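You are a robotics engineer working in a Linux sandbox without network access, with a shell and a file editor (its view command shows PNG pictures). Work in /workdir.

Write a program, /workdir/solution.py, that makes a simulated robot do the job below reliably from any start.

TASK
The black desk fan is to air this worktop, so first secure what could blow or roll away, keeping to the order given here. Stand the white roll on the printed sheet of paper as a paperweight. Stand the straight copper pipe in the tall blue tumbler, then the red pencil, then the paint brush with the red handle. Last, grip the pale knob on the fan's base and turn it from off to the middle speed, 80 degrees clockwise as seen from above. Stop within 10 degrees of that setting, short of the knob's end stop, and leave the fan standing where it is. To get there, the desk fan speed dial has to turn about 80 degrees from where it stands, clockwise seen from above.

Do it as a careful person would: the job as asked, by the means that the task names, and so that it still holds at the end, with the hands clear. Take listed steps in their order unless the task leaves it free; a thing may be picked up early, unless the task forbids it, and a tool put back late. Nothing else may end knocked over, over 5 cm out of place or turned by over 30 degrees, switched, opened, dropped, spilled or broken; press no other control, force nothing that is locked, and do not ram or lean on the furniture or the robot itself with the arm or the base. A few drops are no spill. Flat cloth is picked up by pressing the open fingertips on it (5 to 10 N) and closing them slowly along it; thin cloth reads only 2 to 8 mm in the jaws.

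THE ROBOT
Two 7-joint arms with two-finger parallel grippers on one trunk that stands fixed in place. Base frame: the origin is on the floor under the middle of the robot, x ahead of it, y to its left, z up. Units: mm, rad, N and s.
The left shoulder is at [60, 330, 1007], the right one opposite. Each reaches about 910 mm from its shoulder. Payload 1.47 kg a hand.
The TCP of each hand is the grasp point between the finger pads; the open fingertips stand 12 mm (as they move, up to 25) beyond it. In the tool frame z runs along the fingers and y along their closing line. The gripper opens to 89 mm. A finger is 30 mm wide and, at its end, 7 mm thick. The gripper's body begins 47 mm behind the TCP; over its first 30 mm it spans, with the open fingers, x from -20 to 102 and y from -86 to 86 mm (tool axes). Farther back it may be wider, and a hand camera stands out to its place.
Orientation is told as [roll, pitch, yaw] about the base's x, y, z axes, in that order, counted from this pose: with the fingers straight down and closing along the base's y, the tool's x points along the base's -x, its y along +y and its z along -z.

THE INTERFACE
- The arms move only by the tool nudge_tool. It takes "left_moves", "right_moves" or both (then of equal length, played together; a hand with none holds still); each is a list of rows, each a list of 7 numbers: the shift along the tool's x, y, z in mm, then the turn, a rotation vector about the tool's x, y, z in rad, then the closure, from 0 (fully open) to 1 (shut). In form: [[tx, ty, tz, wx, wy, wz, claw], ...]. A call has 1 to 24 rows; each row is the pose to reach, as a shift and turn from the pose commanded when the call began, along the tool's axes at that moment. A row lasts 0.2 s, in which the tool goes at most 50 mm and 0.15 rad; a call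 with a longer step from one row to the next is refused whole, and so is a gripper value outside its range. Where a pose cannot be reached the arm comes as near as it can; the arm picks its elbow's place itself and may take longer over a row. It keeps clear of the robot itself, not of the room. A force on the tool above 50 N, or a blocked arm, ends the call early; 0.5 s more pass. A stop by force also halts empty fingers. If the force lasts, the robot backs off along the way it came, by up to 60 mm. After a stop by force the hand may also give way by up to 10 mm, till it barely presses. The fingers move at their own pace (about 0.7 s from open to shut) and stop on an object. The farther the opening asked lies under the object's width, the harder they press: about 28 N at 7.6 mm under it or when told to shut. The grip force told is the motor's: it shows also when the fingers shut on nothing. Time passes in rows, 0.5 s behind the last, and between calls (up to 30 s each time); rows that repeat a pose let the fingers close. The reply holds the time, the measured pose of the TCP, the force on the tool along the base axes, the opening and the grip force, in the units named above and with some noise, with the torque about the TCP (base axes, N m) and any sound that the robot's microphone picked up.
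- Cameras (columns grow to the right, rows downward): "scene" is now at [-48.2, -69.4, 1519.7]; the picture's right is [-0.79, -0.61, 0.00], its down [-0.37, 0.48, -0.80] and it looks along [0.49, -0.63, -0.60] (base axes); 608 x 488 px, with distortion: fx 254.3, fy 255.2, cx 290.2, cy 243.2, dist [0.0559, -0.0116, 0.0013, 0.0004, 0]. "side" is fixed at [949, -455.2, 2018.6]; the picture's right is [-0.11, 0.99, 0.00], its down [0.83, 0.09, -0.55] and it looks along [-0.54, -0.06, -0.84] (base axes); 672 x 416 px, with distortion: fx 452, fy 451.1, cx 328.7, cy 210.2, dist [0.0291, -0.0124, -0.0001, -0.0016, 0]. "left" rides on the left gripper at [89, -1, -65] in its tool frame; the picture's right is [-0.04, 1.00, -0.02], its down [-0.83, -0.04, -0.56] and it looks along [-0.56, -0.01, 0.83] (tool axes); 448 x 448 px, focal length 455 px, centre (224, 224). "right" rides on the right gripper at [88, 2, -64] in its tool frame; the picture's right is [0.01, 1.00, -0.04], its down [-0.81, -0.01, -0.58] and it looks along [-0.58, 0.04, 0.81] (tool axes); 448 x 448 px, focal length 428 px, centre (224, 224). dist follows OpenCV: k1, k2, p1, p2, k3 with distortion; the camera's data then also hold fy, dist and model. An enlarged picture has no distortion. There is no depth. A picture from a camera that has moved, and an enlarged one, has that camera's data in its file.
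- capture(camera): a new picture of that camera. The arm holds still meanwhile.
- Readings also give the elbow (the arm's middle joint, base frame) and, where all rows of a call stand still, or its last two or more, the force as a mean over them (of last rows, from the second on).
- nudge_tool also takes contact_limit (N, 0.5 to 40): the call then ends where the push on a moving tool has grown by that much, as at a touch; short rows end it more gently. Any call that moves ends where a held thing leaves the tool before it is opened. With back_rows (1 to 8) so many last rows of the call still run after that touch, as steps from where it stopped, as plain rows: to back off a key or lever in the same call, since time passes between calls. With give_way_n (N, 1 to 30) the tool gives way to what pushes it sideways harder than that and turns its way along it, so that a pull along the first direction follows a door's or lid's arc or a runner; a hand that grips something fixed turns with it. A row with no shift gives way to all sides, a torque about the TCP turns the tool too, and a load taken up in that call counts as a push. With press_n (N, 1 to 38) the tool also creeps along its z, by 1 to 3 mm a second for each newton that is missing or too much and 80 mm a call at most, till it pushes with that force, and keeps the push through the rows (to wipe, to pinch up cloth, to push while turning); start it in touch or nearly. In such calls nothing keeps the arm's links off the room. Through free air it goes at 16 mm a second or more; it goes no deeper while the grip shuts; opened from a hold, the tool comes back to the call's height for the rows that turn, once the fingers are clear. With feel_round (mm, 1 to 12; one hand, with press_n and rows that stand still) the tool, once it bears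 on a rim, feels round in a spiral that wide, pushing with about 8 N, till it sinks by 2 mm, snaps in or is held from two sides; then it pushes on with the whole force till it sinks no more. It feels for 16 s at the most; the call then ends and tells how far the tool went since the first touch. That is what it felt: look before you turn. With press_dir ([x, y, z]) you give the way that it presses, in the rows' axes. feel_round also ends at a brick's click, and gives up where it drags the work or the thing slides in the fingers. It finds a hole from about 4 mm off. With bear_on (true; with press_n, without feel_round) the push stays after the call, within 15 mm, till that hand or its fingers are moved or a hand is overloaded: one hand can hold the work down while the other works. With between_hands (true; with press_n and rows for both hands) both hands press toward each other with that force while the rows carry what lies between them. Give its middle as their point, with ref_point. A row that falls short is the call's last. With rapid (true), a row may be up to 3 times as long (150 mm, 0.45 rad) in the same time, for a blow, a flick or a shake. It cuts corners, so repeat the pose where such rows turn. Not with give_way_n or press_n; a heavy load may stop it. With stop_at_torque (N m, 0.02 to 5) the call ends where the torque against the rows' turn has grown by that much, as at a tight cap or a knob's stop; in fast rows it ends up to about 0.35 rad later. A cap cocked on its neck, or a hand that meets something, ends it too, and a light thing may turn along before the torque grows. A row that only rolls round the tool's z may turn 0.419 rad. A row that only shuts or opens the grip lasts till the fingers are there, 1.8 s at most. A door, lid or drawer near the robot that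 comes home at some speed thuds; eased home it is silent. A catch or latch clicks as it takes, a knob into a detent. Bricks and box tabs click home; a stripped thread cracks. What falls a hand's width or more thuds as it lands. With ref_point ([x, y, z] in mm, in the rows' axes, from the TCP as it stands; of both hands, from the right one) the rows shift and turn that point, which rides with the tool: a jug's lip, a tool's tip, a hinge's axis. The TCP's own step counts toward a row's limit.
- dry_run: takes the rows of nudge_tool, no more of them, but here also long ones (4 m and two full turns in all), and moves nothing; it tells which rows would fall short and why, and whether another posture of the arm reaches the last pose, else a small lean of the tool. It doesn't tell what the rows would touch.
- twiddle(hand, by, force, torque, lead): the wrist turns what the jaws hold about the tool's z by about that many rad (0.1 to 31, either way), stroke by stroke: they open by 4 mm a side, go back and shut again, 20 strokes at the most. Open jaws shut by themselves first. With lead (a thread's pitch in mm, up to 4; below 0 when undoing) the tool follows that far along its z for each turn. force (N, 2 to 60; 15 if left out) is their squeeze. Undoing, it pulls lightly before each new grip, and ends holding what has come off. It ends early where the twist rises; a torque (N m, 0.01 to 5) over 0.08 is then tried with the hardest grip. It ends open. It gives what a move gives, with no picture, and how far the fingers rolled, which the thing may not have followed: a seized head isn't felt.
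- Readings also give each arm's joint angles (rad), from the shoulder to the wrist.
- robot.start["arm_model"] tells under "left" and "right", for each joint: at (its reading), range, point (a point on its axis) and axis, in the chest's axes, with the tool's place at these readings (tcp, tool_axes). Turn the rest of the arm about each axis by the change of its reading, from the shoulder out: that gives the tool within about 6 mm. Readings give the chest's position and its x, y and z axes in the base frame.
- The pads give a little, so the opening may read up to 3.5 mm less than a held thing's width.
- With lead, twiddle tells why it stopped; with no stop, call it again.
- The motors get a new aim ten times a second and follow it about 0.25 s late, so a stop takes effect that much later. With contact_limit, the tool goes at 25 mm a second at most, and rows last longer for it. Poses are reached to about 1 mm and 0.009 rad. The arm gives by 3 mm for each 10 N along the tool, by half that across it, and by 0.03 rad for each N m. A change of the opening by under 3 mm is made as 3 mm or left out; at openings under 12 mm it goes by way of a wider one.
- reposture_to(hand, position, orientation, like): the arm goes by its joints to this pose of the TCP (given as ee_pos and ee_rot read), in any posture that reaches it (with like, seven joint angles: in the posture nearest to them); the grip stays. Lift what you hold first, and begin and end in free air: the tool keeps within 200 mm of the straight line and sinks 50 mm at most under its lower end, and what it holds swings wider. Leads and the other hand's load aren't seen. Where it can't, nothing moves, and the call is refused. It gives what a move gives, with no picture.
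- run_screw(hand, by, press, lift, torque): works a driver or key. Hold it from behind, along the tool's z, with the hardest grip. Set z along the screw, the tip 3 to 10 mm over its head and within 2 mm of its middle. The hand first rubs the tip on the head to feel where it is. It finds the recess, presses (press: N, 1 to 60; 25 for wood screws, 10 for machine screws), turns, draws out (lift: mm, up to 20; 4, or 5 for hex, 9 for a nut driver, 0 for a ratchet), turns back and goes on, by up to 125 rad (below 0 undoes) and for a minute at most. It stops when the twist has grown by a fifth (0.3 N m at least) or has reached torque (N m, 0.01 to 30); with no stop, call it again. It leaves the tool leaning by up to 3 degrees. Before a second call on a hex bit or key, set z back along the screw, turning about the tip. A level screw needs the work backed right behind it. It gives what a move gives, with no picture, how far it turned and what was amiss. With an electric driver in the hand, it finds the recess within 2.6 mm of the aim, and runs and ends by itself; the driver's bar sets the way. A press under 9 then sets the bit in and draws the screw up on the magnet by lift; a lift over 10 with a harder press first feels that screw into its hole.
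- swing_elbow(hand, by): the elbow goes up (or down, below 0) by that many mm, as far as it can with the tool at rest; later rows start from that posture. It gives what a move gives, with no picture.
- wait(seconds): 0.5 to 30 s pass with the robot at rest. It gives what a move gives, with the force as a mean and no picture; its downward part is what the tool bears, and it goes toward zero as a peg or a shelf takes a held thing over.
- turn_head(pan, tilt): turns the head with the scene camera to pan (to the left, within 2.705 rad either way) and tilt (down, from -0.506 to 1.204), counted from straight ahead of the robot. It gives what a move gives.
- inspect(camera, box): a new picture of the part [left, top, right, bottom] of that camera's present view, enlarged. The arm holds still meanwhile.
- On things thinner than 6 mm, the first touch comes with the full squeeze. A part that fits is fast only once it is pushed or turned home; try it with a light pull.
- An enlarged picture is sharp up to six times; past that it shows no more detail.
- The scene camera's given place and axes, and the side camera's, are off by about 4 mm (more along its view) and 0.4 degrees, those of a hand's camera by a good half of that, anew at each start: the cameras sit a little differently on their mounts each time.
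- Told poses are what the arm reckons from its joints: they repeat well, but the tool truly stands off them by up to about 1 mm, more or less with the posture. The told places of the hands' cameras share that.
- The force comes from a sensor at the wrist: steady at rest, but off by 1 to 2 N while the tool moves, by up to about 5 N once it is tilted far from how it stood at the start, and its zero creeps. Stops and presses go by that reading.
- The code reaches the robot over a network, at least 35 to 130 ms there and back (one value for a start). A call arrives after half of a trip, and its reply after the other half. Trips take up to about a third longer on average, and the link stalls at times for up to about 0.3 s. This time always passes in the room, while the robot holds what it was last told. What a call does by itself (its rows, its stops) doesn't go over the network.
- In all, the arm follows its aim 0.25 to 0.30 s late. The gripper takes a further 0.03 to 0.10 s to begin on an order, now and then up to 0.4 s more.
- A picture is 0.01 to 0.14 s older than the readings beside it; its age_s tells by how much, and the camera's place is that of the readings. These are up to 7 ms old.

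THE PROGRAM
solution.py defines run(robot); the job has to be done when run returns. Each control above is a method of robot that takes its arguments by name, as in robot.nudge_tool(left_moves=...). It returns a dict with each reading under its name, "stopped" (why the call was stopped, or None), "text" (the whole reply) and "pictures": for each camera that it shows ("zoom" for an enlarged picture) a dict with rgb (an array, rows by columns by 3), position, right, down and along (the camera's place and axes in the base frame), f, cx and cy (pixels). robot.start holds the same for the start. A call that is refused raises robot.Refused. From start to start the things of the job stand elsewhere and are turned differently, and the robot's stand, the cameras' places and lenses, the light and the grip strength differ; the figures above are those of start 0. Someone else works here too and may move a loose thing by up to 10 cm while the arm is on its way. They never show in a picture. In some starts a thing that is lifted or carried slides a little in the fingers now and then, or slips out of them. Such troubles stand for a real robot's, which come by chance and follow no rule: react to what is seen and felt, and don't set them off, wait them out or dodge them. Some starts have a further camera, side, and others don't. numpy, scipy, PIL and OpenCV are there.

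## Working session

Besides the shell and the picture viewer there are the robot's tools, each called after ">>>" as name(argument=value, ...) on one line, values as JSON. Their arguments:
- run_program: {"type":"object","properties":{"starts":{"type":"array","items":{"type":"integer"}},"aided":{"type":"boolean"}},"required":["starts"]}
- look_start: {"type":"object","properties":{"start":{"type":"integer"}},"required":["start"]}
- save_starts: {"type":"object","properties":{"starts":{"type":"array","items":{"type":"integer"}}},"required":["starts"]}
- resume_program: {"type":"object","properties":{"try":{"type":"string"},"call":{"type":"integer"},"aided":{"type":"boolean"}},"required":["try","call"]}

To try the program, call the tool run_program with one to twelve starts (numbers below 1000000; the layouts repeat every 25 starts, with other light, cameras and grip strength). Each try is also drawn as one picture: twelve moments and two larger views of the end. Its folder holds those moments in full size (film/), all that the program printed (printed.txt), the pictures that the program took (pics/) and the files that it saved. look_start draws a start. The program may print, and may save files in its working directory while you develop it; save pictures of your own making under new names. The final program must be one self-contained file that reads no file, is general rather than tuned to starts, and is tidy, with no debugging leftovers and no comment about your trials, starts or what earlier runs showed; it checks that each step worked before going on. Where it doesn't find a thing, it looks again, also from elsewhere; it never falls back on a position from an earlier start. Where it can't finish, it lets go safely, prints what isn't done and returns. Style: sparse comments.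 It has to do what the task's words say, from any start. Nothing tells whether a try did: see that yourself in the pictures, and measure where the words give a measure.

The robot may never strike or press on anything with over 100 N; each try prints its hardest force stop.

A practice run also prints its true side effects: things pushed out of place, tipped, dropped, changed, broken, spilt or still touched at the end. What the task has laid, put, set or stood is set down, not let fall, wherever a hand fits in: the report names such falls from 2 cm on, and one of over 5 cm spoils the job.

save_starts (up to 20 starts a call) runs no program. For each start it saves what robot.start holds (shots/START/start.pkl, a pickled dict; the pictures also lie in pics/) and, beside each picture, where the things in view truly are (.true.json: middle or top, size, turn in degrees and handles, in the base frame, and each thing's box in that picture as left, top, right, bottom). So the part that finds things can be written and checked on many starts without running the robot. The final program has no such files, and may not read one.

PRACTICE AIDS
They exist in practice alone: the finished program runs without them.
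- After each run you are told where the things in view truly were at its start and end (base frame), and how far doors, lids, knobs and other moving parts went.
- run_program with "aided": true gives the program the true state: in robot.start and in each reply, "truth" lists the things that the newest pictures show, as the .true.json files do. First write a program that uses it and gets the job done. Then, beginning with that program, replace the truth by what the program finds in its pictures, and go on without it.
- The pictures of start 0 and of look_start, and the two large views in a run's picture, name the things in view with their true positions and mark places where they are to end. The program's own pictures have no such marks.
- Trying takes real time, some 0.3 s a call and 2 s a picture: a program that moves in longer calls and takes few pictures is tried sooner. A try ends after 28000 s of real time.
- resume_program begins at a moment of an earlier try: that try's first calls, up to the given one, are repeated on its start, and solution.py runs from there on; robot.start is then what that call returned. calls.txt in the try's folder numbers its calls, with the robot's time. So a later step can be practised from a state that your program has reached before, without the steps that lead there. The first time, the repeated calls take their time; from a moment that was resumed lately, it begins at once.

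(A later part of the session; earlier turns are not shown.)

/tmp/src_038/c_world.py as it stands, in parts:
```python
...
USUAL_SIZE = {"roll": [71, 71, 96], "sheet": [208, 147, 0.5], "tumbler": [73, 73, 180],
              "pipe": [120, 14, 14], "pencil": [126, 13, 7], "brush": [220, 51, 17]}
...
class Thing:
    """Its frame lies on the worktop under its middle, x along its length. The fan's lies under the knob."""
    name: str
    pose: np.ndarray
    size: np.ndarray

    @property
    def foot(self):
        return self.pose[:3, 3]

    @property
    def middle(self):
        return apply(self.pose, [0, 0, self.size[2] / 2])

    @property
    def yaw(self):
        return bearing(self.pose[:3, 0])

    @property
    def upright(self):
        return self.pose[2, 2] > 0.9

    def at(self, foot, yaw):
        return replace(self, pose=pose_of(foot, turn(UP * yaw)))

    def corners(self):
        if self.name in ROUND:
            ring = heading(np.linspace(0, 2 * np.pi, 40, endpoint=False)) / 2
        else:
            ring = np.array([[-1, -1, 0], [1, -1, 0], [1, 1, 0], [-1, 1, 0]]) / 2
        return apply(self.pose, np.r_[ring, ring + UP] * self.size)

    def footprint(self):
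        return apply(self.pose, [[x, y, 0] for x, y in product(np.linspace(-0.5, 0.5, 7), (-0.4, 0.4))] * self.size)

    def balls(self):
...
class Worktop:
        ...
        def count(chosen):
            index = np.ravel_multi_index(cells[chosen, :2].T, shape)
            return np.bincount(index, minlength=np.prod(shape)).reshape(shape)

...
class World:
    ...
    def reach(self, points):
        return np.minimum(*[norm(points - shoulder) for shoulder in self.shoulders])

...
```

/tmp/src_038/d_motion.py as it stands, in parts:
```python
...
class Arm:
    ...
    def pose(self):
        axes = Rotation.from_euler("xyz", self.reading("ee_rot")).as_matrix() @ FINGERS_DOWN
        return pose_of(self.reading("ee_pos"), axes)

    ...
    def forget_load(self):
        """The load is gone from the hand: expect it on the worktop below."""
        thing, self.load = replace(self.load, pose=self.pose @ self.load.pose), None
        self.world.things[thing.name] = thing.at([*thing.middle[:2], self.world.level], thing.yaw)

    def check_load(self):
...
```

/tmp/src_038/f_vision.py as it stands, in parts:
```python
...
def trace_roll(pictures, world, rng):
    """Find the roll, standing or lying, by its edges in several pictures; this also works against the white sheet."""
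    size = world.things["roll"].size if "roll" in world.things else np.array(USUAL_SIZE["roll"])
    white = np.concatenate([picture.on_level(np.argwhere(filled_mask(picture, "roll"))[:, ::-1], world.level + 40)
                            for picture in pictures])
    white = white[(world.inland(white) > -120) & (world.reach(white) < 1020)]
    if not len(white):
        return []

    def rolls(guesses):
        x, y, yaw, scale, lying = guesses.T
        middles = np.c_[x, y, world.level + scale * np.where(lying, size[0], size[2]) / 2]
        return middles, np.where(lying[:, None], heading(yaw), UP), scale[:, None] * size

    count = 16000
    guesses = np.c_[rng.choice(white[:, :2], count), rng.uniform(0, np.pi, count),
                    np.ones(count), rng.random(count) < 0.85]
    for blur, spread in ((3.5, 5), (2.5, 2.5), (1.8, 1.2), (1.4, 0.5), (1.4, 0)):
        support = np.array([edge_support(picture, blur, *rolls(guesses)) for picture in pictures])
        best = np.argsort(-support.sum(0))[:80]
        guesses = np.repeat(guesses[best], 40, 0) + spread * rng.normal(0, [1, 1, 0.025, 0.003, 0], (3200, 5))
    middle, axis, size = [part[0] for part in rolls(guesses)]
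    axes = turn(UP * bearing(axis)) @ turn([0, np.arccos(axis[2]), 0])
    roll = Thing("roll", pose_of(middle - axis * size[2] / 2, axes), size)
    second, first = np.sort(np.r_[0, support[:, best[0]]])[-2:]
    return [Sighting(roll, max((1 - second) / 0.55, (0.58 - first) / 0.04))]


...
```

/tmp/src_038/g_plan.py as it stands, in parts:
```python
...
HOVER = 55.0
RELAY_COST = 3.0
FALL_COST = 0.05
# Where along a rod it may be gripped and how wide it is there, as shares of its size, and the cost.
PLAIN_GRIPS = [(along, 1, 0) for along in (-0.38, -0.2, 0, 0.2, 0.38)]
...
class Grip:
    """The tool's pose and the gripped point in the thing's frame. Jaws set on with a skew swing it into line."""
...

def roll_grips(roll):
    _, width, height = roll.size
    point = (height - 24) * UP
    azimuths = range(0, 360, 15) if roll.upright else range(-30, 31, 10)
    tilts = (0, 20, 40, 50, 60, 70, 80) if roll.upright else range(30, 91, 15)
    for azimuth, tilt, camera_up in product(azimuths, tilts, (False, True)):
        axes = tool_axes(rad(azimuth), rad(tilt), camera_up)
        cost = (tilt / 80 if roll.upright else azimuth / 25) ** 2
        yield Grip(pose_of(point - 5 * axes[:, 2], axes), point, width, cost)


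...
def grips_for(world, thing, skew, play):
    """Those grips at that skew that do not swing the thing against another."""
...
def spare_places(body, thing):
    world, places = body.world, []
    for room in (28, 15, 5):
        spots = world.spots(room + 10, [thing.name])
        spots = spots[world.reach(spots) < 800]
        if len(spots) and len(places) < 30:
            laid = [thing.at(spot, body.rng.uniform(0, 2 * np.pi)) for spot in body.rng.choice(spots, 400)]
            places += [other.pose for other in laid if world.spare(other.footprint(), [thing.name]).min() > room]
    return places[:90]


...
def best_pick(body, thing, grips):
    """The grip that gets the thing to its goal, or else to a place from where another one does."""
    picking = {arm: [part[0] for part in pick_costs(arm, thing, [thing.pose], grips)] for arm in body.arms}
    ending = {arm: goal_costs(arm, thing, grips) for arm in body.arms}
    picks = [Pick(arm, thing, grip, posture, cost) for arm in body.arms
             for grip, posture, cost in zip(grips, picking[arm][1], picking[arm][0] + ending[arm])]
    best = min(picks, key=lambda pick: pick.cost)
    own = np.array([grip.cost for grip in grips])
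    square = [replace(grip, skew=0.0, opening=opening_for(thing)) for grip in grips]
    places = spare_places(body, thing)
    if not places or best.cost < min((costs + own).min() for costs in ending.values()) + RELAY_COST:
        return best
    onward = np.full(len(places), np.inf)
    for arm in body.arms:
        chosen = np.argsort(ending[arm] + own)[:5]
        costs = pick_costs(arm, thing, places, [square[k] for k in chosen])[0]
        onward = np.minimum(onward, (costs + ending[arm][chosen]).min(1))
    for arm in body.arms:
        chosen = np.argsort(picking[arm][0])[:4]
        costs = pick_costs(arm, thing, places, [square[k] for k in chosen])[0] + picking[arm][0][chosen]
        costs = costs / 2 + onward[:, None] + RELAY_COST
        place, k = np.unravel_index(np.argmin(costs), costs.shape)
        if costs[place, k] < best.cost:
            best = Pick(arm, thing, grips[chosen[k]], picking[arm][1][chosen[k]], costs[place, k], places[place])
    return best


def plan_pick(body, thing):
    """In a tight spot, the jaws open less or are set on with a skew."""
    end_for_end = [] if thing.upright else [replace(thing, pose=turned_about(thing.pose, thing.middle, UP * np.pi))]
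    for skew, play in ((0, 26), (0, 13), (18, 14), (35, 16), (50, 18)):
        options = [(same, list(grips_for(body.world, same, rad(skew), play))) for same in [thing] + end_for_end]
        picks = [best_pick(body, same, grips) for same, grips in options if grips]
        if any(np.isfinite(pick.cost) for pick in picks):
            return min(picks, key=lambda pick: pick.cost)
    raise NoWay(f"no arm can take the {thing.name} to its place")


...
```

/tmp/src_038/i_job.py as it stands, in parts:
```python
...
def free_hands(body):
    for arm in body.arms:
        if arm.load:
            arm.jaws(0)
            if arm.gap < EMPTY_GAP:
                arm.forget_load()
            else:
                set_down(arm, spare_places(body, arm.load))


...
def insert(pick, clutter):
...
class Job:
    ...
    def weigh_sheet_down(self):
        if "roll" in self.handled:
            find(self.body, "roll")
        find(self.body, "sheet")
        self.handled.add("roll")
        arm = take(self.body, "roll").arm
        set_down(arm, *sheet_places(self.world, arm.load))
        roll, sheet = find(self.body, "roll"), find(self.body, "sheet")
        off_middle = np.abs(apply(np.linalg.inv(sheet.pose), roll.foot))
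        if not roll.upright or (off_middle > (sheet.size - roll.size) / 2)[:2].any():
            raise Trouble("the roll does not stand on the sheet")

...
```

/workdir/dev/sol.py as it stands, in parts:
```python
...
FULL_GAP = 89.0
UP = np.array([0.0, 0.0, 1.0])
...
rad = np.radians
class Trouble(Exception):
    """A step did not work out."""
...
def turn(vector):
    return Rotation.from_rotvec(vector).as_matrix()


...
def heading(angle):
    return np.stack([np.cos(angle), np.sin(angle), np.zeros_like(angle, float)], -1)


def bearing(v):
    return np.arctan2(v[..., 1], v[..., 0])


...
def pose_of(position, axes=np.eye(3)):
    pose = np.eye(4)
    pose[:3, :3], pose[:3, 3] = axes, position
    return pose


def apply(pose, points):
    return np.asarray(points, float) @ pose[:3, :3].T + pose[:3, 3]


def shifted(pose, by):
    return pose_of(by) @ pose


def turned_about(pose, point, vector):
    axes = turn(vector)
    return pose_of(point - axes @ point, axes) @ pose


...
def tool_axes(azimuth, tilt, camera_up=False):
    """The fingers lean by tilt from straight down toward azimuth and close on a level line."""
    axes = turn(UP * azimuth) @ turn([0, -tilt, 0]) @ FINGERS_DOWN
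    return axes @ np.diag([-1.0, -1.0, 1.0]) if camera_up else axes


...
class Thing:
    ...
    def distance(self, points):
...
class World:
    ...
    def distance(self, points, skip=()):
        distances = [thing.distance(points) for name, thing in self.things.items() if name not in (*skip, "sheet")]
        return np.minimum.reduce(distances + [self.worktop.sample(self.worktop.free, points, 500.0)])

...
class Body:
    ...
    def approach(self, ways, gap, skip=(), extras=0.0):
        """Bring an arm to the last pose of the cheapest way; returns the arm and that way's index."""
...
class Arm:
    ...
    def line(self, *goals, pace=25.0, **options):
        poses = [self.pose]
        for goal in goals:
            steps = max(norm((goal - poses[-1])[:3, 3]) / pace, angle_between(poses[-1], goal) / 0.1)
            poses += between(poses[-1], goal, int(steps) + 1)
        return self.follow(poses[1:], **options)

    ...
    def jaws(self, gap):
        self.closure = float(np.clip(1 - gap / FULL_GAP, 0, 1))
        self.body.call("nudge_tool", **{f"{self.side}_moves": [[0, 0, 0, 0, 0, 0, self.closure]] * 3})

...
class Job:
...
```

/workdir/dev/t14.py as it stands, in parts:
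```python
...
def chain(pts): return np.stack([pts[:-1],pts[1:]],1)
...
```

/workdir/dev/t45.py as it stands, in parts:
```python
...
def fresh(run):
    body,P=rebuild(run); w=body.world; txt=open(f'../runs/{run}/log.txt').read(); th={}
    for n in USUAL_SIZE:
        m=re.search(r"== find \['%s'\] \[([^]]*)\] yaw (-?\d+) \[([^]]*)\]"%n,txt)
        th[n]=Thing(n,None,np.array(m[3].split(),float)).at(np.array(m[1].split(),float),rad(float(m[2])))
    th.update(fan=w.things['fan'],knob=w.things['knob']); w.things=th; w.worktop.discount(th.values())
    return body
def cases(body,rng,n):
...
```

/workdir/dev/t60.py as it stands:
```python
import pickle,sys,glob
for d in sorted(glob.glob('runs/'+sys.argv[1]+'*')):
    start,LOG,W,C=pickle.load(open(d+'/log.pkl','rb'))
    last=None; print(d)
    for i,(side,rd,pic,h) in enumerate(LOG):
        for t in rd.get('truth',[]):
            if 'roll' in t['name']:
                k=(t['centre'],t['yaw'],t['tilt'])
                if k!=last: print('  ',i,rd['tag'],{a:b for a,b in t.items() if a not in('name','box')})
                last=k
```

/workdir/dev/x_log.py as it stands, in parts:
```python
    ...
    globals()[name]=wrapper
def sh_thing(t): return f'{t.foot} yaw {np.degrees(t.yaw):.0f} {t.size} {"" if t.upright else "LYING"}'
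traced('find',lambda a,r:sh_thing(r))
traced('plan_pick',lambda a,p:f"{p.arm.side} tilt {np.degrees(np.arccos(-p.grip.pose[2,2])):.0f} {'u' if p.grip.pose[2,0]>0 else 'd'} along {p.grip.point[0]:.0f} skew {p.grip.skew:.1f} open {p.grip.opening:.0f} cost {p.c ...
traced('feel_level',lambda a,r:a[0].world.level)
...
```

```bash
cd /workdir && cp -r src /tmp/src_040 && cat dev/ed.py && python3 - <<'E'
import sys; sys.path.insert(0,'dev')
def sub(f,a,b):
    p='src/'+f; s=open(p).read(); assert s.count(a)==1,(f,a,s.count(a)); open(p,'w').write(s.replace(a,b))
sub('c_world.py','''    def corners(self):
''','''    def on_side(self):
        """The standing roll as it would lie in the same place, x pointing down."""
        return replace(self, pose=self.pose @ pose_of(self.size[::-1] * [-0.5, 0, 0.5], turn([0, np.pi / 2, 0])))

    def corners(self):
''')
sub('c_world.py','''        return apply(self.pose, [[x, y, 0] for x, y in product(np.linspace(-0.5, 0.5, 7), (-0.4, 0.4))] * self.size)
''','''        return apply(self.pose, list(product(np.linspace(-0.5, 0.5, 7), (-0.4, 0.4), (0, 1))) * self.size)
''')
sub('c_world.py','''    @property
    def upright(self):
        return self.pose[2, 2] > 0.9
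''','''    @property
    def fallen(self):
        return self.name == "roll" and self.pose[2, 2] < 0.85
''')
sub('d_motion.py','''    @property
    def other(self):
''','''    @property
    def carried(self):
        """The load in the base frame."""
        return replace(self.load, pose=self.pose @ self.load.pose)

    @property
    def other(self):
''')
sub('d_motion.py','''        thing, self.load = replace(self.load, pose=self.pose @ self.load.pose), None
        self.world.things[thing.name] = thing.at([*thing.middle[:2], self.world.level], thing.yaw)
''','''        thing, self.load = self.carried, None
        below = [*thing.middle[:2], self.world.level]
        if thing.fallen:
            self.world.things[thing.name] = thing.at(below, bearing(thing.pose[:3, 2])).on_side()
        else:
            self.world.things[thing.name] = thing.at(below, thing.yaw)
''')
sub('f_vision.py','''    size = world.things["roll"].size if "roll" in world.things else np.array(USUAL_SIZE["roll"])
    white =''','''    last = world.things.get("roll", Thing("roll", np.eye(4), np.array(USUAL_SIZE["roll"])))
    white =''')
sub('f_vision.py','''np.where(lying, size[0], size[2]) / 2]
        return middles, np.where(lying[:, None], heading(yaw), UP), scale[:, None] * size
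''','''np.where(lying, last.size[0], last.size[2]) / 2]
        return middles, np.where(lying[:, None], heading(yaw), UP), scale[:, None] * last.size
''')
sub('f_vision.py','''    axes = turn(UP * bearing(axis)) @ turn([0, np.arccos(axis[2]), 0])
''','''    # The top of a fallen roll points away from where it stood, or else much as it did before.
    if axis[:2] @ (middle - last.middle + 200 * last.pose[:3, 2])[:2] < 0:
        axis = -axis
    axes = turn(UP * bearing(axis)) @ turn([0, np.arccos(axis[2]), 0])
''')
sub('g_plan.py','''def roll_grips(roll):
    _, width, height = roll.size
    point = (height - 24) * UP
    azimuths = range(0, 360, 15) if roll.upright else range(-30, 31, 10)
    tilts = (0, 20, 40, 50, 60, 70, 80) if roll.upright else range(30, 91, 15)
    for azimuth, tilt, camera_up in product(azimuths, tilts, (False, True)):
        axes = tool_axes(rad(azimuth), rad(tilt), camera_up)
        cost = (tilt / 80 if roll.upright else azimuth / 25) ** 2
        yield Grip(pose_of(point - 5 * axes[:, 2], axes), point, width, cost)
''','''def end_for_end(roll):
    return pose_of(roll.size * UP, turn([np.pi, 0, 0]))


def roll_grips(roll):
    """Grips near its top. A fallen roll may also be taken by its foot, to be laid the other way round."""
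    _, width, height = roll.size
    point, ends = (height - 24) * UP, [np.eye(4)] + [end_for_end(roll)] * roll.fallen
    azimuths = range(-30, 31, 10) if roll.fallen else range(0, 360, 15)
    tilts = range(30, 91, 15) if roll.fallen else (0, 20, 40, 50, 60, 70, 80)
    for end, azimuth, tilt, camera_up in product(ends, azimuths, tilts, (False, True)):
        axes = tool_axes(rad(azimuth), rad(tilt), camera_up)
        cost = (azimuth / 25 if roll.fallen else tilt / 80) ** 2
        yield Grip(end @ pose_of(point - 5 * axes[:, 2], axes), apply(end, point), width, cost)
''')
sub('c_world.py','''        return self.name == "roll" and self.pose[2, 2] < 0.85''','''        return self.name == "roll" and bool(self.pose[2, 2] < 0.85)''')
sub('g_plan.py','''body.rng.choice(spots, 400)]
''','''body.rng.choice(spots, 400)]
            laid = [other.on_side() if thing.fallen and k % 3 else other for k, other in enumerate(laid)]
''')
sub('g_plan.py','''    """In a tight spot, the jaws open less or are set on with a skew."""
    end_for_end = [] if thing.upright else [replace(thing, pose=turned_about(thing.pose, thing.middle, UP * np.pi))]
    for skew, play in ((0, 26), (0, 13), (18, 14), (35, 16), (50, 18)):
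        options = [(same, list(grips_for(body.world, same, rad(skew), play))) for same in [thing] + end_for_end]
        picks = [best_pick(body, same, grips) for same, grips in options if grips]
        if any(np.isfinite(pick.cost) for pick in picks):
            return min(picks, key=lambda pick: pick.cost)
''','''    """In a tight spot, the jaws open less or are set on with a skew. At worst, a fallen roll is stood on its top."""
    readings = [thing] + [replace(thing, pose=thing.pose @ end_for_end(thing))] * thing.fallen
    for same, (skew, play) in product(readings, ((0, 26), (0, 13), (18, 14), (35, 16), (50, 18))):
        grips = list(grips_for(body.world, same, rad(skew), play))
        if grips and np.isfinite((pick := best_pick(body, same, grips)).cost):
            return pick
''')
sub('i_job.py','spare_places(body, arm.load)','spare_places(body, arm.carried)')
sub('i_job.py','if not roll.upright or (','if roll.fallen or (')
E
grep -n "\.upright" src/*.py dev/x_*.py; sed -i 's/"" if t.upright else "LYING"/"LYING top %.0f"%np.degrees(bearing(t.pose[:3,2])) if t.fallen else ""/' dev/x_log.py; sed -i "s/along {p.grip.point\[0\]:.0f}/along {p.grip.point[0]:.0f} {p.grip.point[2]:.0f}/" dev/x_log.py; dev/build.sh
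cat > dev/t61.py <<'E'
# fallen-roll planner test
from t45 import *
for run in sys.argv[1:]:
    body=fresh(run); w=body.world; out=[]; t0=time.time()
    for name,kind in cases(body,np.random.default_rng(int(run[-3:])),4):
        if name!='roll': break
        if kind!='dropped': continue
        t=w.things['roll']
        for body.wariness in (1,.5):
            try:
                p=plan_pick(body,t); k='FLIP' if p.thing is not t else 'direct' if p.relay is None else 'stand' if p.relay[2,2]>.9 else 'lay'+('F' if p.grip.point[2]<40 else 'T')
                out.append(f'{k}{p.cost:.0f}'+('/skew' if p.grip.skew else '')); break
            except Trouble: out.append(f'NONE r{w.reach(t.middle):.0f}')
    print(run,round(time.time()-t0),out,flush=True)
E
cat dev/par.sh; cd dev; rm -f /tmp/w_03[89]*.pkl; R=$(ls ../runs | grep '^03[89]'); (OMP_NUM_THREADS=1 timeout 560 python3 t61.py $(echo "$R" | sed -n 1~2p) > /tmp/a.txt 2>&1 &  OMP_NUM_THREADS=1 timeout 560 python3 t61.py $(echo "$R" | sed -n 2~2p) > /tmp/b.txt 2>&1; wait); cat /tmp/a.txt /tmp/b.txt
```

```text
def sub(f,a,b,n=1):
    f='/workdir/'+f; s=open(f).read(); assert a in s,(f,a); open(f,'w').write(s.replace(a,b) if n==0 else s.replace(a,b,n))
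def cut(f,a,b,new):
    """replace from a up to (not including) b; b=None -> end"""
    f='/workdir/'+f; s=open(f).read(); i=s.index(a); j=len(s) if b is None else s.index(b,i); open(f,'w').write(s[:i]+new+s[j:])
dev/x_flip.py:19:    if not thing.upright and (thing.pose[:3,2]@TOP[0]<0)!=FLIP: return []
dev/x_log.py:35:def sh_thing(t): return f'{t.foot} yaw {np.degrees(t.yaw):.0f} {t.size} {"" if t.upright else "LYING"}'
#!/bin/bash
# par.sh script args... : split args over two processes
export OMP_NUM_THREADS=1 OPENBLAS_NUM_THREADS=1; s=$1; shift; n=$((($#+1)/2))
python3 $s "${@:1:$n}" > /tmp/a.txt 2>&1 & python3 $s "${@:$((n+1))}" > /tmp/b.txt 2>&1; wait; cat /tmp/a.txt /tmp/b.txt | sed 's/np.float64//g'
038_start434 10 ['layF6', 'direct1', 'direct2', 'direct1']
038_start436 22 ['layF6', 'direct2', 'direct12/skew', 'direct0']
038_start438 16 ['layF5', 'layF8', 'direct3', 'layT4']
038_start440 9 ['direct1', 'direct2', 'direct1', 'direct2']
038_start442 8 ['direct2', 'direct2', 'direct2', 'direct3']
038_start447 9 ['direct2', 'layF4', 'direct2', 'direct1']
039_start444 16 ['layF5', 'direct4', 'layF10', 'direct2']
039_start446 16 ['layF4', 'direct1', 'direct1', 'layF5/skew']
039_start449 8 ['direct3', 'direct2', 'direct3', 'layF6']
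039_start451 8 ['direct0', 'direct1', 'direct1', 'direct2']
039_start453 10 ['direct4', 'direct3', 'layF7', 'layF9']
039_start455 15 ['layF5', 'layT7', 'layT6', 'direct7']
038_start435 11 ['direct3', 'direct1', 'layF4', 'layF5']
038_start437 8 ['direct2', 'direct3', 'direct2', 'layF5']
038_start439 9 ['direct1', 'direct2', 'direct3', 'direct2']
038_start441 12 ['direct2', 'direct1', 'direct2', 'direct1']
038_start443 8 ['layF5', 'direct1', 'direct1', 'direct1']
038_start463 19 ['direct5', 'direct3', 'layT6', 'layF7']
039_start445 14 ['direct0', 'layF4', 'layF5', 'direct2']
039_start448 12 ['direct2', 'direct4', 'direct2', 'direct2']
039_start450 6 ['direct2', 'direct1', 'direct1', 'direct2']
039_start452 11 ['layF4', 'direct2', 'layF4', 'direct1']
039_start454 15 ['layF5', 'direct2', 'layF5', 'direct12/skew']
039_start456 9 ['direct5', 'direct6', 'direct1', 'direct1']
```

```bash
cd /workdir && python3 - <<'E'
import sys; sys.path.insert(0,'dev')
from ed import sub
sub('src/g_plan.py','''        onward = np.minimum(onward, (costs + ending[arm][chosen]).min(1))
''','''        onward = np.minimum(onward, (costs + ending[arm][chosen]).min(1))
    onward += [ON_SIDE_COST * (1 - place[2, 2]) for place in places]
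''')
sub('src/g_plan.py','RELAY_COST = 3.0\n','RELAY_COST = 3.0\nON_SIDE_COST = 2.0\n')
E
cat > dev/x_drop.py <<'E'
# dev only: topple the roll on the way, then stop after the roll step
_set_down=set_down; DROPPED=[]
def set_down(arm,places,extras=0.0):
    if arm.load.name=='roll' and not DROPPED:
        DROPPED.append(1); w=arm.world; rng=np.random.default_rng(int(abs(arm.pose[0,3])*10))
        here=(arm.pose@arm.load.pose)[:3,3]*[1,1,0]+w.level*UP
        for k in range(60):
            foot=here+(w.things['sheet'].foot-here)*rng.uniform(0,.8)
            a=bearing(foot-arm.chain.shoulder)+np.pi/2+rng.uniform(-1.9,1.9); top=np.cross(heading(a),UP)
            poses=[turned_about(pose_of(foot+40*UP,turn(UP*y)),foot+40*UP,heading(a)*.75)@np.linalg.inv(arm.load.pose) for y in np.arange(12)*np.pi/6]
            if w.distance(foot+50*top+70*UP)<80 and k<50: continue
            try: arm.body.approach({arm:[[p] for p in poses]},FULL_GAP); break
            except NoWay: pass
        arm.jaws(89); arm.line(shifted(arm.pose,60*UP))
        w.things['roll'],arm.load=arm.load.at(foot,0.),None
        raise Trouble(f'dropped on purpose at {foot} top {np.degrees(bearing(top)):.0f}')
    return _set_down(arm,places,extras)
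Job.stand_in_tumbler=lambda self,name: None
Job.set_knob=lambda self: None
E
dev/build.sh dev/x_drop.py dev/x_log.py
```

```text
(no output)
```

>>> run_program(starts=[500,501,503,504,505,506,508,510], aided=true)

```text
start 500: the program ran to its end; ended at 293 s after 176 calls; force stops 0; side effects: none; picture: runs/044_start500/film.png
truly, at the start (base frame, mm): masking film roll middle [611.0, -704.0, 925.0], turned 55.0 degrees; delivery note middle [476.0, -1012.0, 877.0], its own corners [[488.0, -888.0, 876.0], [363.0, -959.0, 876.0], [464.0, -1137.0, 877.0], [590.0, -1065.0, 876.0]], 100% lying open; copper pipe offcut middle [508.0, -554.0, 883.0], turned 60.0 degrees; tall tumbler middle [284.0, -940.0, 964.0], turned -14.0 degrees; carpenters pencil middle [385.0, -666.0, 880.0], turned 172.0 degrees; paint brush middle [629.0, -831.0, 884.0], turned -39.0 degrees; desk fan speed dial middle [102.0, -1070.0, 922.0], turned to 0.0 degrees (shut 0.0, open 120.0); drink shaker lid middle [636.0, -515.0, 1058.0], turned 92.0 degrees; drink shaker middle [636.0, -515.0, 953.0], turned 92.0 degrees
truly, at the end (base frame, mm): masking film roll middle [482.0, -1022.0, 925.0], turned 94.0 degrees; delivery note middle [490.0, -1016.0, 877.0], its own corners [[503.0, -891.0, 876.0], [377.0, -962.0, 876.0], [478.0, -1141.0, 877.0], [603.0, -1070.0, 876.0]], 100% lying open; copper pipe offcut middle [508.0, -554.0, 883.0], turned 60.0 degrees; tall tumbler middle [283.0, -941.0, 964.0], turned -13.0 degrees; carpenters pencil middle [385.0, -666.0, 880.0], turned 172.0 degrees; paint brush middle [629.0, -831.0, 884.0], turned -40.0 degrees; desk fan speed dial middle [102.0, -1070.0, 922.0], turned to 0.0 degrees (shut 0.0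, open 120.0)
truly, parts that move: desk fan speed dial turns from 0 (shut) to 120 (open) degrees: 0 at the start, 0 to 0 on the way, 0 at the end; desk fan vanes turns from 0 (shut) to 180 (open) degrees: 0 at the start, 0 to 0 on the way, 0 at the end; shallow glass cupboard door turns from 0 (shut) to 100 (open) degrees: 0 at the start, 0 to 0 on the way, 0 at the end

start 501: the program ran to its end; ended at 318 s after 226 calls; force stops 0; side effects: none; picture: runs/044_start501/film.png
truly, at the start (base frame, mm): masking film roll middle [593.0, 777.0, 983.0], turned 106.0 degrees; delivery note middle [783.0, 496.0, 934.0], its own corners [[652.0, 522.0, 933.0], [715.0, 382.0, 933.0], [914.0, 471.0, 934.0], [851.0, 611.0, 933.0]], 100% lying open; copper pipe offcut middle [311.0, 577.0, 941.0], turned -156.0 degrees; tall tumbler middle [563.0, 253.0, 1027.0], turned -137.0 degrees; carpenters pencil middle [450.0, 435.0, 937.0], turned 83.0 degrees; paint brush middle [609.0, 646.0, 942.0], turned -136.0 degrees; desk fan speed dial middle [811.0, 71.0, 982.0], turned to 0.0 degrees (shut 0.0, open 120.0); drink shaker lid middle [291.0, 736.0, 1142.0], turned -138.0 degrees
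truly, at the end (base frame, mm): masking film roll middle [780.0, 496.0, 983.0], turned 49.0 degrees; delivery note middle [783.0, 497.0, 934.0], its own corners [[652.0, 523.0, 933.0], [714.0, 383.0, 933.0], [913.0, 471.0, 934.0], [852.0, 611.0, 933.0]], 100% lying open; copper pipe offcut middle [311.0, 577.0, 941.0], turned -156.0 degrees; tall tumbler middle [563.0, 253.0, 1027.0], turned -137.0 degrees; carpenters pencil middle [450.0, 435.0, 937.0], turned 83.0 degrees; paint brush middle [609.0, 646.0, 942.0], turned -136.0 degrees; desk fan speed dial middle [811.0, 71.0, 982.0], turned to 0.0 degrees (shut 0.0, open 120.0)
truly, parts that move: desk fan speed dial turns from 0 (shut) to 120 (open) degrees: 0 at the start, 0 to 0 on the way, 0 at the end; shallow glass cupboard door turns from 0 (shut) to 100 (open) degrees: 0 at the start, 0 to 0 on the way, 0 at the end; desk fan vanes turns from 0 (shut) to 180 (open) degrees: 0 at the start, 0 to 0 on the way, 0 at the end

start 503: the program ran to its end; ended at 378 s after 262 calls; force stops 0; side effects: none; picture: runs/044_start503/film.png
truly, at the start (base frame, mm): masking film roll middle [827.0, 254.0, 907.0], turned 51.0 degrees; delivery note middle [808.0, -92.0, 860.0], its own corners [[734.0, 6.0, 860.0], [690.0, -129.0, 860.0], [882.0, -191.0, 860.0], [926.0, -56.0, 860.0]], 100% lying open; copper pipe offcut middle [570.0, 186.0, 867.0], turned 5.0 degrees; tall tumbler middle [537.0, 96.0, 946.0], turned -163.0 degrees; carpenters pencil middle [488.0, -63.0, 863.0], turned 150.0 degrees; paint brush middle [780.0, 118.0, 868.0], turned -178.0 degrees; desk fan speed dial middle [567.0, -385.0, 905.0], turned to 0.0 degrees (shut 0.0, open 120.0); desk fan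 vanes middle [594.0, -381.0, 1115.0], turned to 0.0 degrees (shut 0.0, open 180.0)
truly, at the end (base frame, mm): masking film roll middle [808.0, -94.0, 907.0], turned -68.0 degrees; delivery note middle [808.0, -93.0, 860.0], its own corners [[732.0, 4.0, 860.0], [690.0, -132.0, 860.0], [883.0, -191.0, 860.0], [925.0, -55.0, 860.0]], 100% lying open; copper pipe offcut middle [570.0, 186.0, 867.0], turned 5.0 degrees; tall tumbler middle [537.0, 96.0, 946.0], turned -163.0 degrees; carpenters pencil middle [488.0, -63.0, 863.0], turned 150.0 degrees; paint brush middle [780.0, 118.0, 868.0], turned -178.0 degrees; desk fan speed dial middle [567.0, -385.0, 905.0], turned to 0.0 degrees (shut 0.0, open 120.0)
truly, parts that move: desk fan speed dial turns from 0 (shut) to 120 (open) degrees: 0 at the start, 0 to 0 on the way, 0 at the end; desk fan vanes turns from 0 (shut) to 180 (open) degrees: 0 at the start, 0 to 0 on the way, 0 at the end; shallow glass cupboard door turns from 0 (shut) to 100 (open) degrees: 0 at the start, 0 to 0 on the way, 0 at the end; shallow china cupboard door turns from 0 (shut) to 100 (open) degrees: 0 at the start, 0 to 0 on the way, 0 at the end

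start 504: the program ran to its end; ended at 301 s after 221 calls; force stops 0; side effects: none; picture: runs/044_start504/film.png
truly, at the start (base frame, mm): masking film roll middle [871.0, -252.0, 882.0], turned 5.0 degrees; delivery note middle [875.0, -578.0, 838.0], its own corners [[818.0, -473.0, 838.0], [756.0, -596.0, 838.0], [931.0, -684.0, 838.0], [993.0, -560.0, 838.0]], 100% lying open; copper pipe offcut middle [652.0, -345.0, 844.0], turned -63.0 degrees; tall tumbler middle [674.0, -633.0, 921.0], turned 89.0 degrees; carpenters pencil middle [601.0, -456.0, 841.0], turned -109.0 degrees; paint brush middle [890.0, -358.0, 845.0], turned 171.0 degrees; desk fan speed dial middle [602.0, -852.0, 882.0], turned to 0.0 degrees (shut 0.0, open 120.0)
truly, at the end (base frame, mm): masking film roll middle [872.0, -579.0, 882.0], turned -67.0 degrees; delivery note middle [874.0, -578.0, 838.0], its own corners [[817.0, -473.0, 838.0], [756.0, -596.0, 838.0], [931.0, -684.0, 838.0], [992.0, -561.0, 838.0]], 100% lying open; copper pipe offcut middle [652.0, -345.0, 844.0], turned -63.0 degrees; tall tumbler middle [674.0, -633.0, 921.0], turned 89.0 degrees; carpenters pencil middle [601.0, -456.0, 841.0], turned -109.0 degrees; paint brush middle [890.0, -357.0, 845.0], turned 171.0 degrees; desk fan speed dial middle [602.0, -852.0, 882.0], turned to 0.0 degrees (shut 0.0, open 120.0)
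truly, parts that move: desk fan speed dial turns from 0 (shut) to 120 (open) degrees: 0 at the start, 0 to 0 on the way, 0 at the end; desk fan vanes turns from 0 (shut) to 180 (open) degrees: 0 at the start, 0 to 0 on the way, 0 at the end; shallow glass cupboard door turns from 0 (shut) to 100 (open) degrees: 0 at the start, 0 to 0 on the way, 0 at the end; outer curved door turns from 0 (shut) to 80 (open) degrees: 15.3 at the start, 15.3 to 15.3 on the way, 15.3 at the end

start 505: the program ran to its end; ended at 306 s after 208 calls; force stops 0; side effects: none; picture: runs/044_start505/film.png
truly, at the start (base frame, mm): masking film roll middle [710.0, 886.0, 922.0], turned 78.0 degrees; delivery note middle [766.0, 554.0, 875.0], its own corners [[687.0, 649.0, 875.0], [650.0, 511.0, 875.0], [845.0, 459.0, 875.0], [882.0, 597.0, 875.0]], 100% lying open; copper pipe offcut middle [535.0, 650.0, 882.0], turned -68.0 degrees; tall tumbler middle [543.0, 512.0, 962.0], turned -176.0 degrees; carpenters pencil middle [442.0, 690.0, 878.0], turned 129.0 degrees; paint brush middle [728.0, 763.0, 883.0], turned -175.0 degrees; desk fan speed dial middle [563.0, 217.0, 921.0], turned to 0.0 degrees (shut 0.0, open 120.0); desk fan vanes middle [585.0, 234.0, 1130.0], turned to 0.0 degrees (shut 0.0, open 180.0)
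truly, at the end (base frame, mm): masking film roll middle [766.0, 549.0, 922.0], turned 55.0 degrees; delivery note middle [766.0, 549.0, 875.0], its own corners [[684.0, 642.0, 875.0], [651.0, 504.0, 875.0], [848.0, 456.0, 875.0], [881.0, 595.0, 875.0]], 100% lying open; copper pipe offcut middle [535.0, 650.0, 882.0], turned -68.0 degrees; tall tumbler middle [543.0, 512.0, 962.0], turned -176.0 degrees; carpenters pencil middle [442.0, 690.0, 878.0], turned 129.0 degrees; paint brush middle [728.0, 763.0, 883.0], turned -175.0 degrees; desk fan speed dial middle [563.0, 217.0, 921.0], turned to 0.0 degrees (shut 0.0, open 120.0)
truly, parts that move: desk fan speed dial turns from 0 (shut) to 120 (open) degrees: 0 at the start, 0 to 0 on the way, 0 at the end; desk fan vanes turns from 0 (shut) to 180 (open) degrees: 0 at the start, 0 to 0 on the way, 0 at the end; outer curved door turns from 0 (shut) to 80 (open) degrees: 0 at the start, 0 to 0 on the way, 0 at the end; shallow china cupboard door turns from 0 (shut) to 100 (open) degrees: 0 at the start, 0 to 0 on the way, 0 at the end

start 506: the program ran to its end; ended at 309 s after 197 calls; force stops 0; side effects: none; picture: runs/044_start506/film.png
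truly, at the start (base frame, mm): masking film roll middle [692.0, -634.0, 970.0], turned -61.0 degrees; delivery note middle [447.0, -887.0, 922.0], its own corners [[481.0, -759.0, 922.0], [338.0, -813.0, 922.0], [413.0, -1015.0, 922.0], [556.0, -962.0, 922.0]], 100% lying open; copper pipe offcut middle [397.0, -577.0, 929.0], turned -53.0 degrees; tall tumbler middle [260.0, -686.0, 1015.0], turned 4.0 degrees; carpenters pencil middle [428.0, -453.0, 926.0], turned 7.0 degrees; paint brush middle [604.0, -694.0, 931.0], turned -43.0 degrees; desk fan speed dial middle [96.0, -872.0, 971.0], turned to 0.0 degrees (shut 0.0, open 120.0); drink shaker lid middle [655.0, -469.0, 1125.0], turned 141.0 degrees
truly, at the end (base frame, mm): masking film roll middle [445.0, -891.0, 971.0], turned 165.0 degrees; delivery note middle [447.0, -887.0, 922.0], its own corners [[481.0, -759.0, 922.0], [338.0, -812.0, 922.0], [412.0, -1015.0, 922.0], [556.0, -963.0, 922.0]], 100% lying open; copper pipe offcut middle [397.0, -577.0, 929.0], turned -53.0 degrees; tall tumbler middle [260.0, -686.0, 1015.0], turned 4.0 degrees; carpenters pencil middle [428.0, -453.0, 926.0], turned 7.0 degrees; paint brush middle [604.0, -693.0, 931.0], turned -43.0 degrees; desk fan speed dial middle [96.0, -872.0, 971.0], turned to 0.0 degrees (shut 0.0, open 120.0)
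truly, parts that move: desk fan speed dial turns from 0 (shut) to 120 (open) degrees: 0 at the start, 0 to 0 on the way, 0 at the end; desk fan vanes turns from 0 (shut) to 180 (open) degrees: 0 at the start, 0 to 0 on the way, 0 at the end; shallow glass cupboard door turns from 0 (shut) to 100 (open) degrees: 18.2 at the start, 18.2 to 18.2 on the way, 18.2 at the end

start 508: the program ran to its end; ended at 389 s after 259 calls; force stops 0; side effects: tape roll tipped; picture: runs/044_start508/film.png
truly, at the start (base frame, mm): masking film roll middle [768.0, 848.0, 944.0], turned -151.0 degrees; delivery note middle [778.0, 519.0, 897.0], its own corners [[697.0, 619.0, 897.0], [657.0, 476.0, 897.0], [859.0, 419.0, 897.0], [899.0, 561.0, 897.0]], 100% lying open; copper pipe offcut middle [674.0, 634.0, 904.0], turned 11.0 degrees; tall tumbler middle [540.0, 832.0, 987.0], turned -95.0 degrees; carpenters pencil middle [477.0, 877.0, 900.0], turned 87.0 degrees; paint brush middle [740.0, 739.0, 905.0], turned -176.0 degrees; desk fan speed dial middle [539.0, 193.0, 944.0], turned to 0.0 degrees (shut 0.0, open 120.0); desk fan vanes middle [565.0, 204.0, 1162.0], turned to 0.0 degrees (shut 0.0, open 180.0); desk fan middle [604.0, 220.0, 1096.0], turned -68.0 degrees
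truly, at the end (base frame, mm): masking film roll middle [780.0, 524.0, 944.0], turned 142.0 degrees; delivery note middle [781.0, 523.0, 897.0], its own corners [[699.0, 621.0, 897.0], [661.0, 479.0, 897.0], [863.0, 424.0, 897.0], [902.0, 567.0, 897.0]], 100% lying open; copper pipe offcut middle [674.0, 634.0, 904.0], turned 11.0 degrees; tall tumbler middle [540.0, 832.0, 987.0], turned -95.0 degrees; carpenters pencil middle [477.0, 877.0, 900.0], turned 87.0 degrees; paint brush middle [740.0, 739.0, 905.0], turned -176.0 degrees; desk fan speed dial middle [539.0, 193.0, 944.0], turned to 0.0 degrees (shut 0.0, open 120.0)
truly, parts that move: desk fan speed dial turns from 0 (shut) to 120 (open) degrees: 0 at the start, 0 to 0 on the way, 0 at the end; desk fan vanes turns from 0 (shut) to 180 (open) degrees: 0 at the start, 0 to 0 on the way, 0 at the end; shallow glass cupboard door turns from 0 (shut) to 100 (open) degrees: 19.7 at the start, 19.7 to 19.7 on the way, 19.7 at the end

start 510: the program ran to its end; ended at 323 s after 230 calls; force stops 0; side effects: none; picture: runs/044_start510/film.png
truly, at the start (base frame, mm): masking film roll middle [507.0, 798.0, 992.0], turned -46.0 degrees; delivery note middle [713.0, 507.0, 944.0], its own corners [[582.0, 541.0, 943.0], [637.0, 395.0, 943.0], [844.0, 473.0, 944.0], [789.0, 619.0, 943.0]], 100% lying open; copper pipe offcut middle [285.0, 579.0, 951.0], turned 61.0 degrees; tall tumbler middle [440.0, 396.0, 1038.0], turned 162.0 degrees; carpenters pencil middle [284.0, 446.0, 947.0], turned 141.0 degrees; paint brush middle [546.0, 669.0, 952.0], turned -139.0 degrees; desk fan speed dial middle [701.0, 107.0, 993.0], turned to 0.0 degrees (shut 0.0, open 120.0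); drink shaker lid middle [323.0, 759.0, 1141.0], turned 136.0 degrees; drink shaker middle [323.0, 759.0, 1027.0], turned 136.0 degrees
truly, at the end (base frame, mm): masking film roll middle [713.0, 505.0, 992.0], turned -122.0 degrees; delivery note middle [714.0, 505.0, 944.0], its own corners [[582.0, 537.0, 943.0], [639.0, 392.0, 943.0], [845.0, 473.0, 944.0], [788.0, 618.0, 944.0]], 100% lying open; copper pipe offcut middle [285.0, 579.0, 951.0], turned 61.0 degrees; tall tumbler middle [440.0, 396.0, 1038.0], turned 162.0 degrees; carpenters pencil middle [284.0, 446.0, 947.0], turned 141.0 degrees; paint brush middle [546.0, 669.0, 952.0], turned -139.0 degrees; desk fan speed dial middle [701.0, 107.0, 993.0], turned to 0.0 degrees (shut 0.0, open 120.0)
truly, parts that move: desk fan speed dial turns from 0 (shut) to 120 (open) degrees: 0 at the start, 0 to 0 on the way, 0 at the end; desk fan vanes turns from 0 (shut) to 180 (open) degrees: 0 at the start, 0 to 0 on the way, 0 at the end
```

```bash
cd /workdir; for d in runs/044*; do echo "## $d"; grep "LYING\|TROUBLE\|plan_pick" $d/log.txt | sed 1d | sed 's/== //; s/\[.roll.\] //; s/yaw -\?[0-9]* \[[^]]*\]//; s/skew 0.0 open 89//; s/cpu.*//; s/TROUBLE Trouble//' | cut -c1-100; done; python3 dev/t60.py 044_start508 | sed "s/'size[^]]*\], //; s/, 'foot_top.*//"
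```

```text
## runs/044_start500
 the arm was stopped: stopped (right hand): the held thing left the tool; the commanded pose is now 
find [ 345.9 -901.3  912.3]  LYING top -68 
find [ 345.8 -900.9  912.3]  LYING top -68 
plan_pick [] right tilt 90 u along 0 70 skew 0.6 open 89 cost 5.5  
## runs/044_start501
 the roll is no longer where it was seen 
plan_pick [] left tilt 40 d along 0 75  cost 0.8  
 dropped on purpose at [628.  752.9 933.5] top 124 
plan_pick [] left tilt 40 u along 0 73  cost 0.6  
## runs/044_start503
 dropped on purpose at [813.1  15.3 860. ] top -130 
plan_pick [] right tilt 40 d along 0 72  cost 1.6  
## runs/044_start504
 dropped on purpose at [ 873.  -427.2  836.8] top -76 
plan_pick [] right tilt 50 u along 0 64  cost 1.2  
 the roll slipped out of the fingers 
plan_pick [] right tilt 50 u along 0 63  cost 1.3  
## runs/044_start505
 dropped on purpose at [754.3 620.6 875.3] top 87 
plan_pick [] left tilt 20 d along 0 67  cost 0.8  
## runs/044_start506
 dropped on purpose at [ 579.8 -750.5  922.2] top -109 
plan_pick [] right tilt 40 u along 0 79  cost 0.5  
## runs/044_start508
 dropped on purpose at [776.6 588.4 896.8] top -85 
find [782.5 572.6 931.2]  LYING top -71 
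find [782.2 571.4 931.4]  LYING top -71 
plan_pick [] left tilt 75 u along 0 70  cost 2.6  
find [770.8 517.9 931.1]  LYING top -33 
 the roll does not stand on the sheet 
find [771.5 517.  931. ]  LYING top -32 
find [771.5 517.4 931.3]  LYING top -32 
plan_pick [] left tilt 120 u along 0 24  cost 5.5 RELAY 
find [540.7 568.2 931.6]  LYING top 144 
plan_pick [] left tilt 30 d along 0 70  cost 0.4  
## runs/044_start510
 dropped on purpose at [668.7 570.9 943.5] top -33 
plan_pick [] left tilt 20 u along 0 73  cost 0.7  
runs/044_start508
   0  survey_triple {'centre': [768.0, 848.0, 944.0], 'yaw': -151.0, 'tilt': 0
   20 roll find {'centre': [798.0, 527.0, 932.0], 'yaw': 19.0, 'tilt': 90
   27 roll find {'centre': [811.0, 493.0, 932.0], 'yaw': 58.0, 'tilt': 90
   37 roll find {'centre': [504.0, 595.0, 932.0], 'yaw': -126.0, 'tilt': 90
   41 roll find {'centre': [780.0, 524.0, 944.0], 'yaw': 142.0, 'tilt': 180
```

```bash
cd /workdir && n=$(grep -n "dropped on purpose" runs/044_start508/log.txt | head -1 | cut -d: -f1); sed -n "$((n-8)),$((n+75))p" runs/044_start508/log.txt | grep -v "find>face" | cut -c1-175 | sed 's/swing>reposture//'; cat dev/show.py | head -20
```

```text
  113 t167.9 repos l set_down> [ 785.1  778.3 1042.4] F [-0.6  0.6  0.3] M [-0.17, 0.02, -0.09] g 69.9  
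  114 t169.2 repos l set_down> [ 795.6  733.1 1048.2] F [-0.7  0.6 -0.3] M [-0.11, -0.04, -0.11] g 69.9  
  115 t170.5 repos l set_down> [ 807.7  662.7 1058.7] F [-0.9  0.4 -0.4] M [-0.07, -0.07, -0.06] g 69.9  
  116 t171.6 repos l set_down> [ 836.8  520.8 1010.3] F [-0.2  0.7 -0.5] M [-0.07, 0.01, -0.05] g 69.9  
  117 t173.0 repos l set_down> [801.9 537.7 993.7] F [ 0.   0.7 -0.2] M [-0.07, 0.05, -0.05] g 69.9  
  118 t174.2 repos l set_down> [778.3 542.5 991.1] F [ 0.2  0.5 -0.5] M [-0.05, 0.04, -0.04] g 69.9  
  119 t175.6 nudge l set_down>jaws [778.4 542.6 991.4] F [-0.1  0.4  0.2] M [-0.03, 0.01, -0.02] g 88.8  
  120 t177.1 nudge l set_down [ 776.9  543.3 1050.3] F [0.2 0.4 0.3] M [-0.02, 0.06, -0.04] g 88.8  
!! set_down [] Trouble dropped on purpose at [776.6 588.4 896.8] top -85
TROUBLE Trouble dropped on purpose at [776.6 588.4 896.8] top -85 
== free_hands []  cpu0
   PIC 20 left roll find  el58 [5.3, 5.6, 6.0]
   PIC 21 left roll find  el58 [5.1, 5.3, 5.9]
== find ['roll'] [782.5 572.6 931.2] yaw -71 [68.7 68.7 93.1] LYING top -71 cpu3
   PIC 22 left sheet find  el55 [0.3, 5.6, 5.6]
== find ['sheet'] [777.9 520.1 896.8] yaw 163 [208.8 146.7   0.5]  cpu1
   PIC 23 left roll find  el58 [5.1, 5.3, 6.0]
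   PIC 24 left roll find  el58 [3.8, 5.8, 7.8]
== find ['roll'] [782.2 571.4 931.4] yaw -71 [69.2 69.2 93.7] LYING top -71 cpu3
== plan_pick [] left tilt 75 u along 0 70 skew 0.0 open 89 cost 2.6  cpu2
  139 t203.2 repos l take>grasp> [ 673.7  564.8 1024.9] F [0.2 0.6 0.4] M [-0.05, 0.05, -0.04] g 88.8  
  140 t204.5 repos l take>grasp> [683.4 539.8 995.6] F [0.  0.5 0.1] M [-0.07, 0.01, -0.01] g 88.8  
  141 t205.6 repos l take>grasp> [703.5 525.5 995.5] F [-0.3  0.6  0.1] M [-0.08, -0.03, -0.02] g 88.8  
  142 t206.8 repos l take>grasp> [ 735.1  505.6 1014.3] F [-0.5  0.4  0.2] M [-0.07, -0.06, -0.02] g 88.8  
  143 t207.9 repos l take>grasp> [ 775.8  474.3 1053. ] F [-0.6  0.3  0.4] M [-0.05, -0.05, -0.05] g 88.8  
   PIC 25 left  check_place
== share roll 1.0
  145 t209.3 nudge l take>grasp>move [802.8 503.3 990.7] F [-0.7  0.4  0.3] M [-0.05, -0.05, -0.06] g 88.8  
   PIC 26 left  check_place
== share roll 1.0
  147 t213.2 nudge l take>grasp>feel [804.3 503.3 936. ] F [-0.4  0.5  0.8] M [-0.09, 0.0, -0.04] g 88.8  
  148 t214.8 nudge l take>grasp>jaws [804.3 503.2 937.1] F [-0.2  1.   3.1] M [-0.05, -0.03, -0.04] g 69.9  
  149 t216.1 nudge l take>grasp>leaving_by [803.5 503.5 989.3] F [-0.3  0.4 -0.5] M [-0.09, -0.03, -0.04] g 69.9  
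== grasp []  cpu0
  150 t217.5 repos l set_down>set_down> [ 772.9  488.9 1015.2] F [-0.6  0.5 -0.2] M [-0.06, -0.02, -0.04] g 70.7  
  151 t218.6 repos l set_down>set_down> [ 738.8  466.  1042.6] F [-0.4  0.4 -0.2] M [-0.07, -0.03, -0.03] g 70.7  
  152 t219.9 repos l set_down>set_down> [ 749.6  457.9 1023.1] F [-0.1  0.5 -0.5] M [-0.04, 0.02, -0.02] g 70.3  
  153 t221.3 repos l set_down>set_down> [ 774.2  495.9 1040.8] F [ 0.2  0.5 -0.4] M [0.0, 0.09, -0.04] g 70.3  
  154 t223.3 repos l set_down>set_down> [ 784.7  577.7 1066.6] F [0.2 0.6 0.4] M [0.04, 0.19, -0.08] g 70.3  
  155 t224.4 repos l set_down>set_down> [ 780.3  546.7 1043.3] F [0.3 0.8 0.3] M [0.04, 0.2, -0.11] g 70.3  
  156 t225.5 repos l set_down>set_down> [ 774.4  522.1 1023.6] F [0.3 0.5 0.5] M [0.1, 0.22, -0.12] g 70.3  
  157 t228.8 nudge l set_down>set_down>lower>feel [773.1 522.5 974.1] F [0.3 0.7 0.6] M [0.11, 0.24, -0.11] g 70.3  
  158 t231.8 nudge l set_down>set_down>lower>feel [773.3 522.7 961.4] F [0.3 0.8 0.4] M [0.08, 0.21, -0.12] g 70.3  
  159 t233.2 nudge l set_down>set_down>jaws [773.3 522.7 961.3] F [0.3 0.8 1.2] M [0.06, 0.17, -0.11] g 88.8  
  160 t235.8 nudge l set_down>set_down>leaving_by [ 710.7  559.5 1041.2] F [0.3 0.8 1. ] M [0.05, 0.15, -0.12] g 88.8  
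== set_down []  cpu0
   PIC 27 left roll find  el58 [4.2, 5.7, 5.8]
   PIC 28 left roll find  el72 [5.3, 5.4, 5.8]
== find ['roll'] [770.8 517.9 931.1] yaw -33 [68.6 68.6 92.8] LYING top -33 cpu3
   PIC 29 left sheet find  el55 [0.4, 4.8, 5.7]
== find ['sheet'] [780.3 523.1 896.8] yaw 165 [207.2 147.2   0.5]  cpu1
TROUBLE Trouble the roll does not stand on the sheet 
== free_hands []  cpu0
   PIC 30 left roll find  el58 [3.8, 5.7, 5.8]
   PIC 31 left roll find  el45 [7.1, 7.7, 7.8]
== find ['roll'] [771.5 517.  931. ] yaw -32 [68.3 68.3 92.5] LYING top -32 cpu3
# show.py OUT cols cell run:tagprefix[:k] ...
from common import *
from PIL import Image, ImageDraw
out,cols,cell=sys.argv[1],int(sys.argv[2]),int(sys.argv[3]); ims=[]
for a in sys.argv[4:]:
    run,tag,*k=a.split(':'); st,P,T=survey_log(f'/workdir/runs/{run}/log.pkl')
    Q=[(i,p) for i,p in enumerate(P) if (str(i) in tag.split(',') if tag[0].isdigit() else p.rd['tag'].startswith(tag))]
    if k: Q=[Q[int(j)] for j in k[0].split(",") if int(j)<len(Q)]
    for i,p in Q:
        im=Image.fromarray(p.rgb).resize((cell,cell),Image.LANCZOS); ImageDraw.Draw(im).text((3,3),f'{run} #{i} {p.rd["tag"]}',fill=(255,255,0)); ims.append(im)
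W=Image.new('RGB',(cols*cell,-(-len(ims)//cols)*cell))
for i,im in enumerate(ims): W.paste(im,(i%cols*cell,i//cols*cell))
W.save(out)
```

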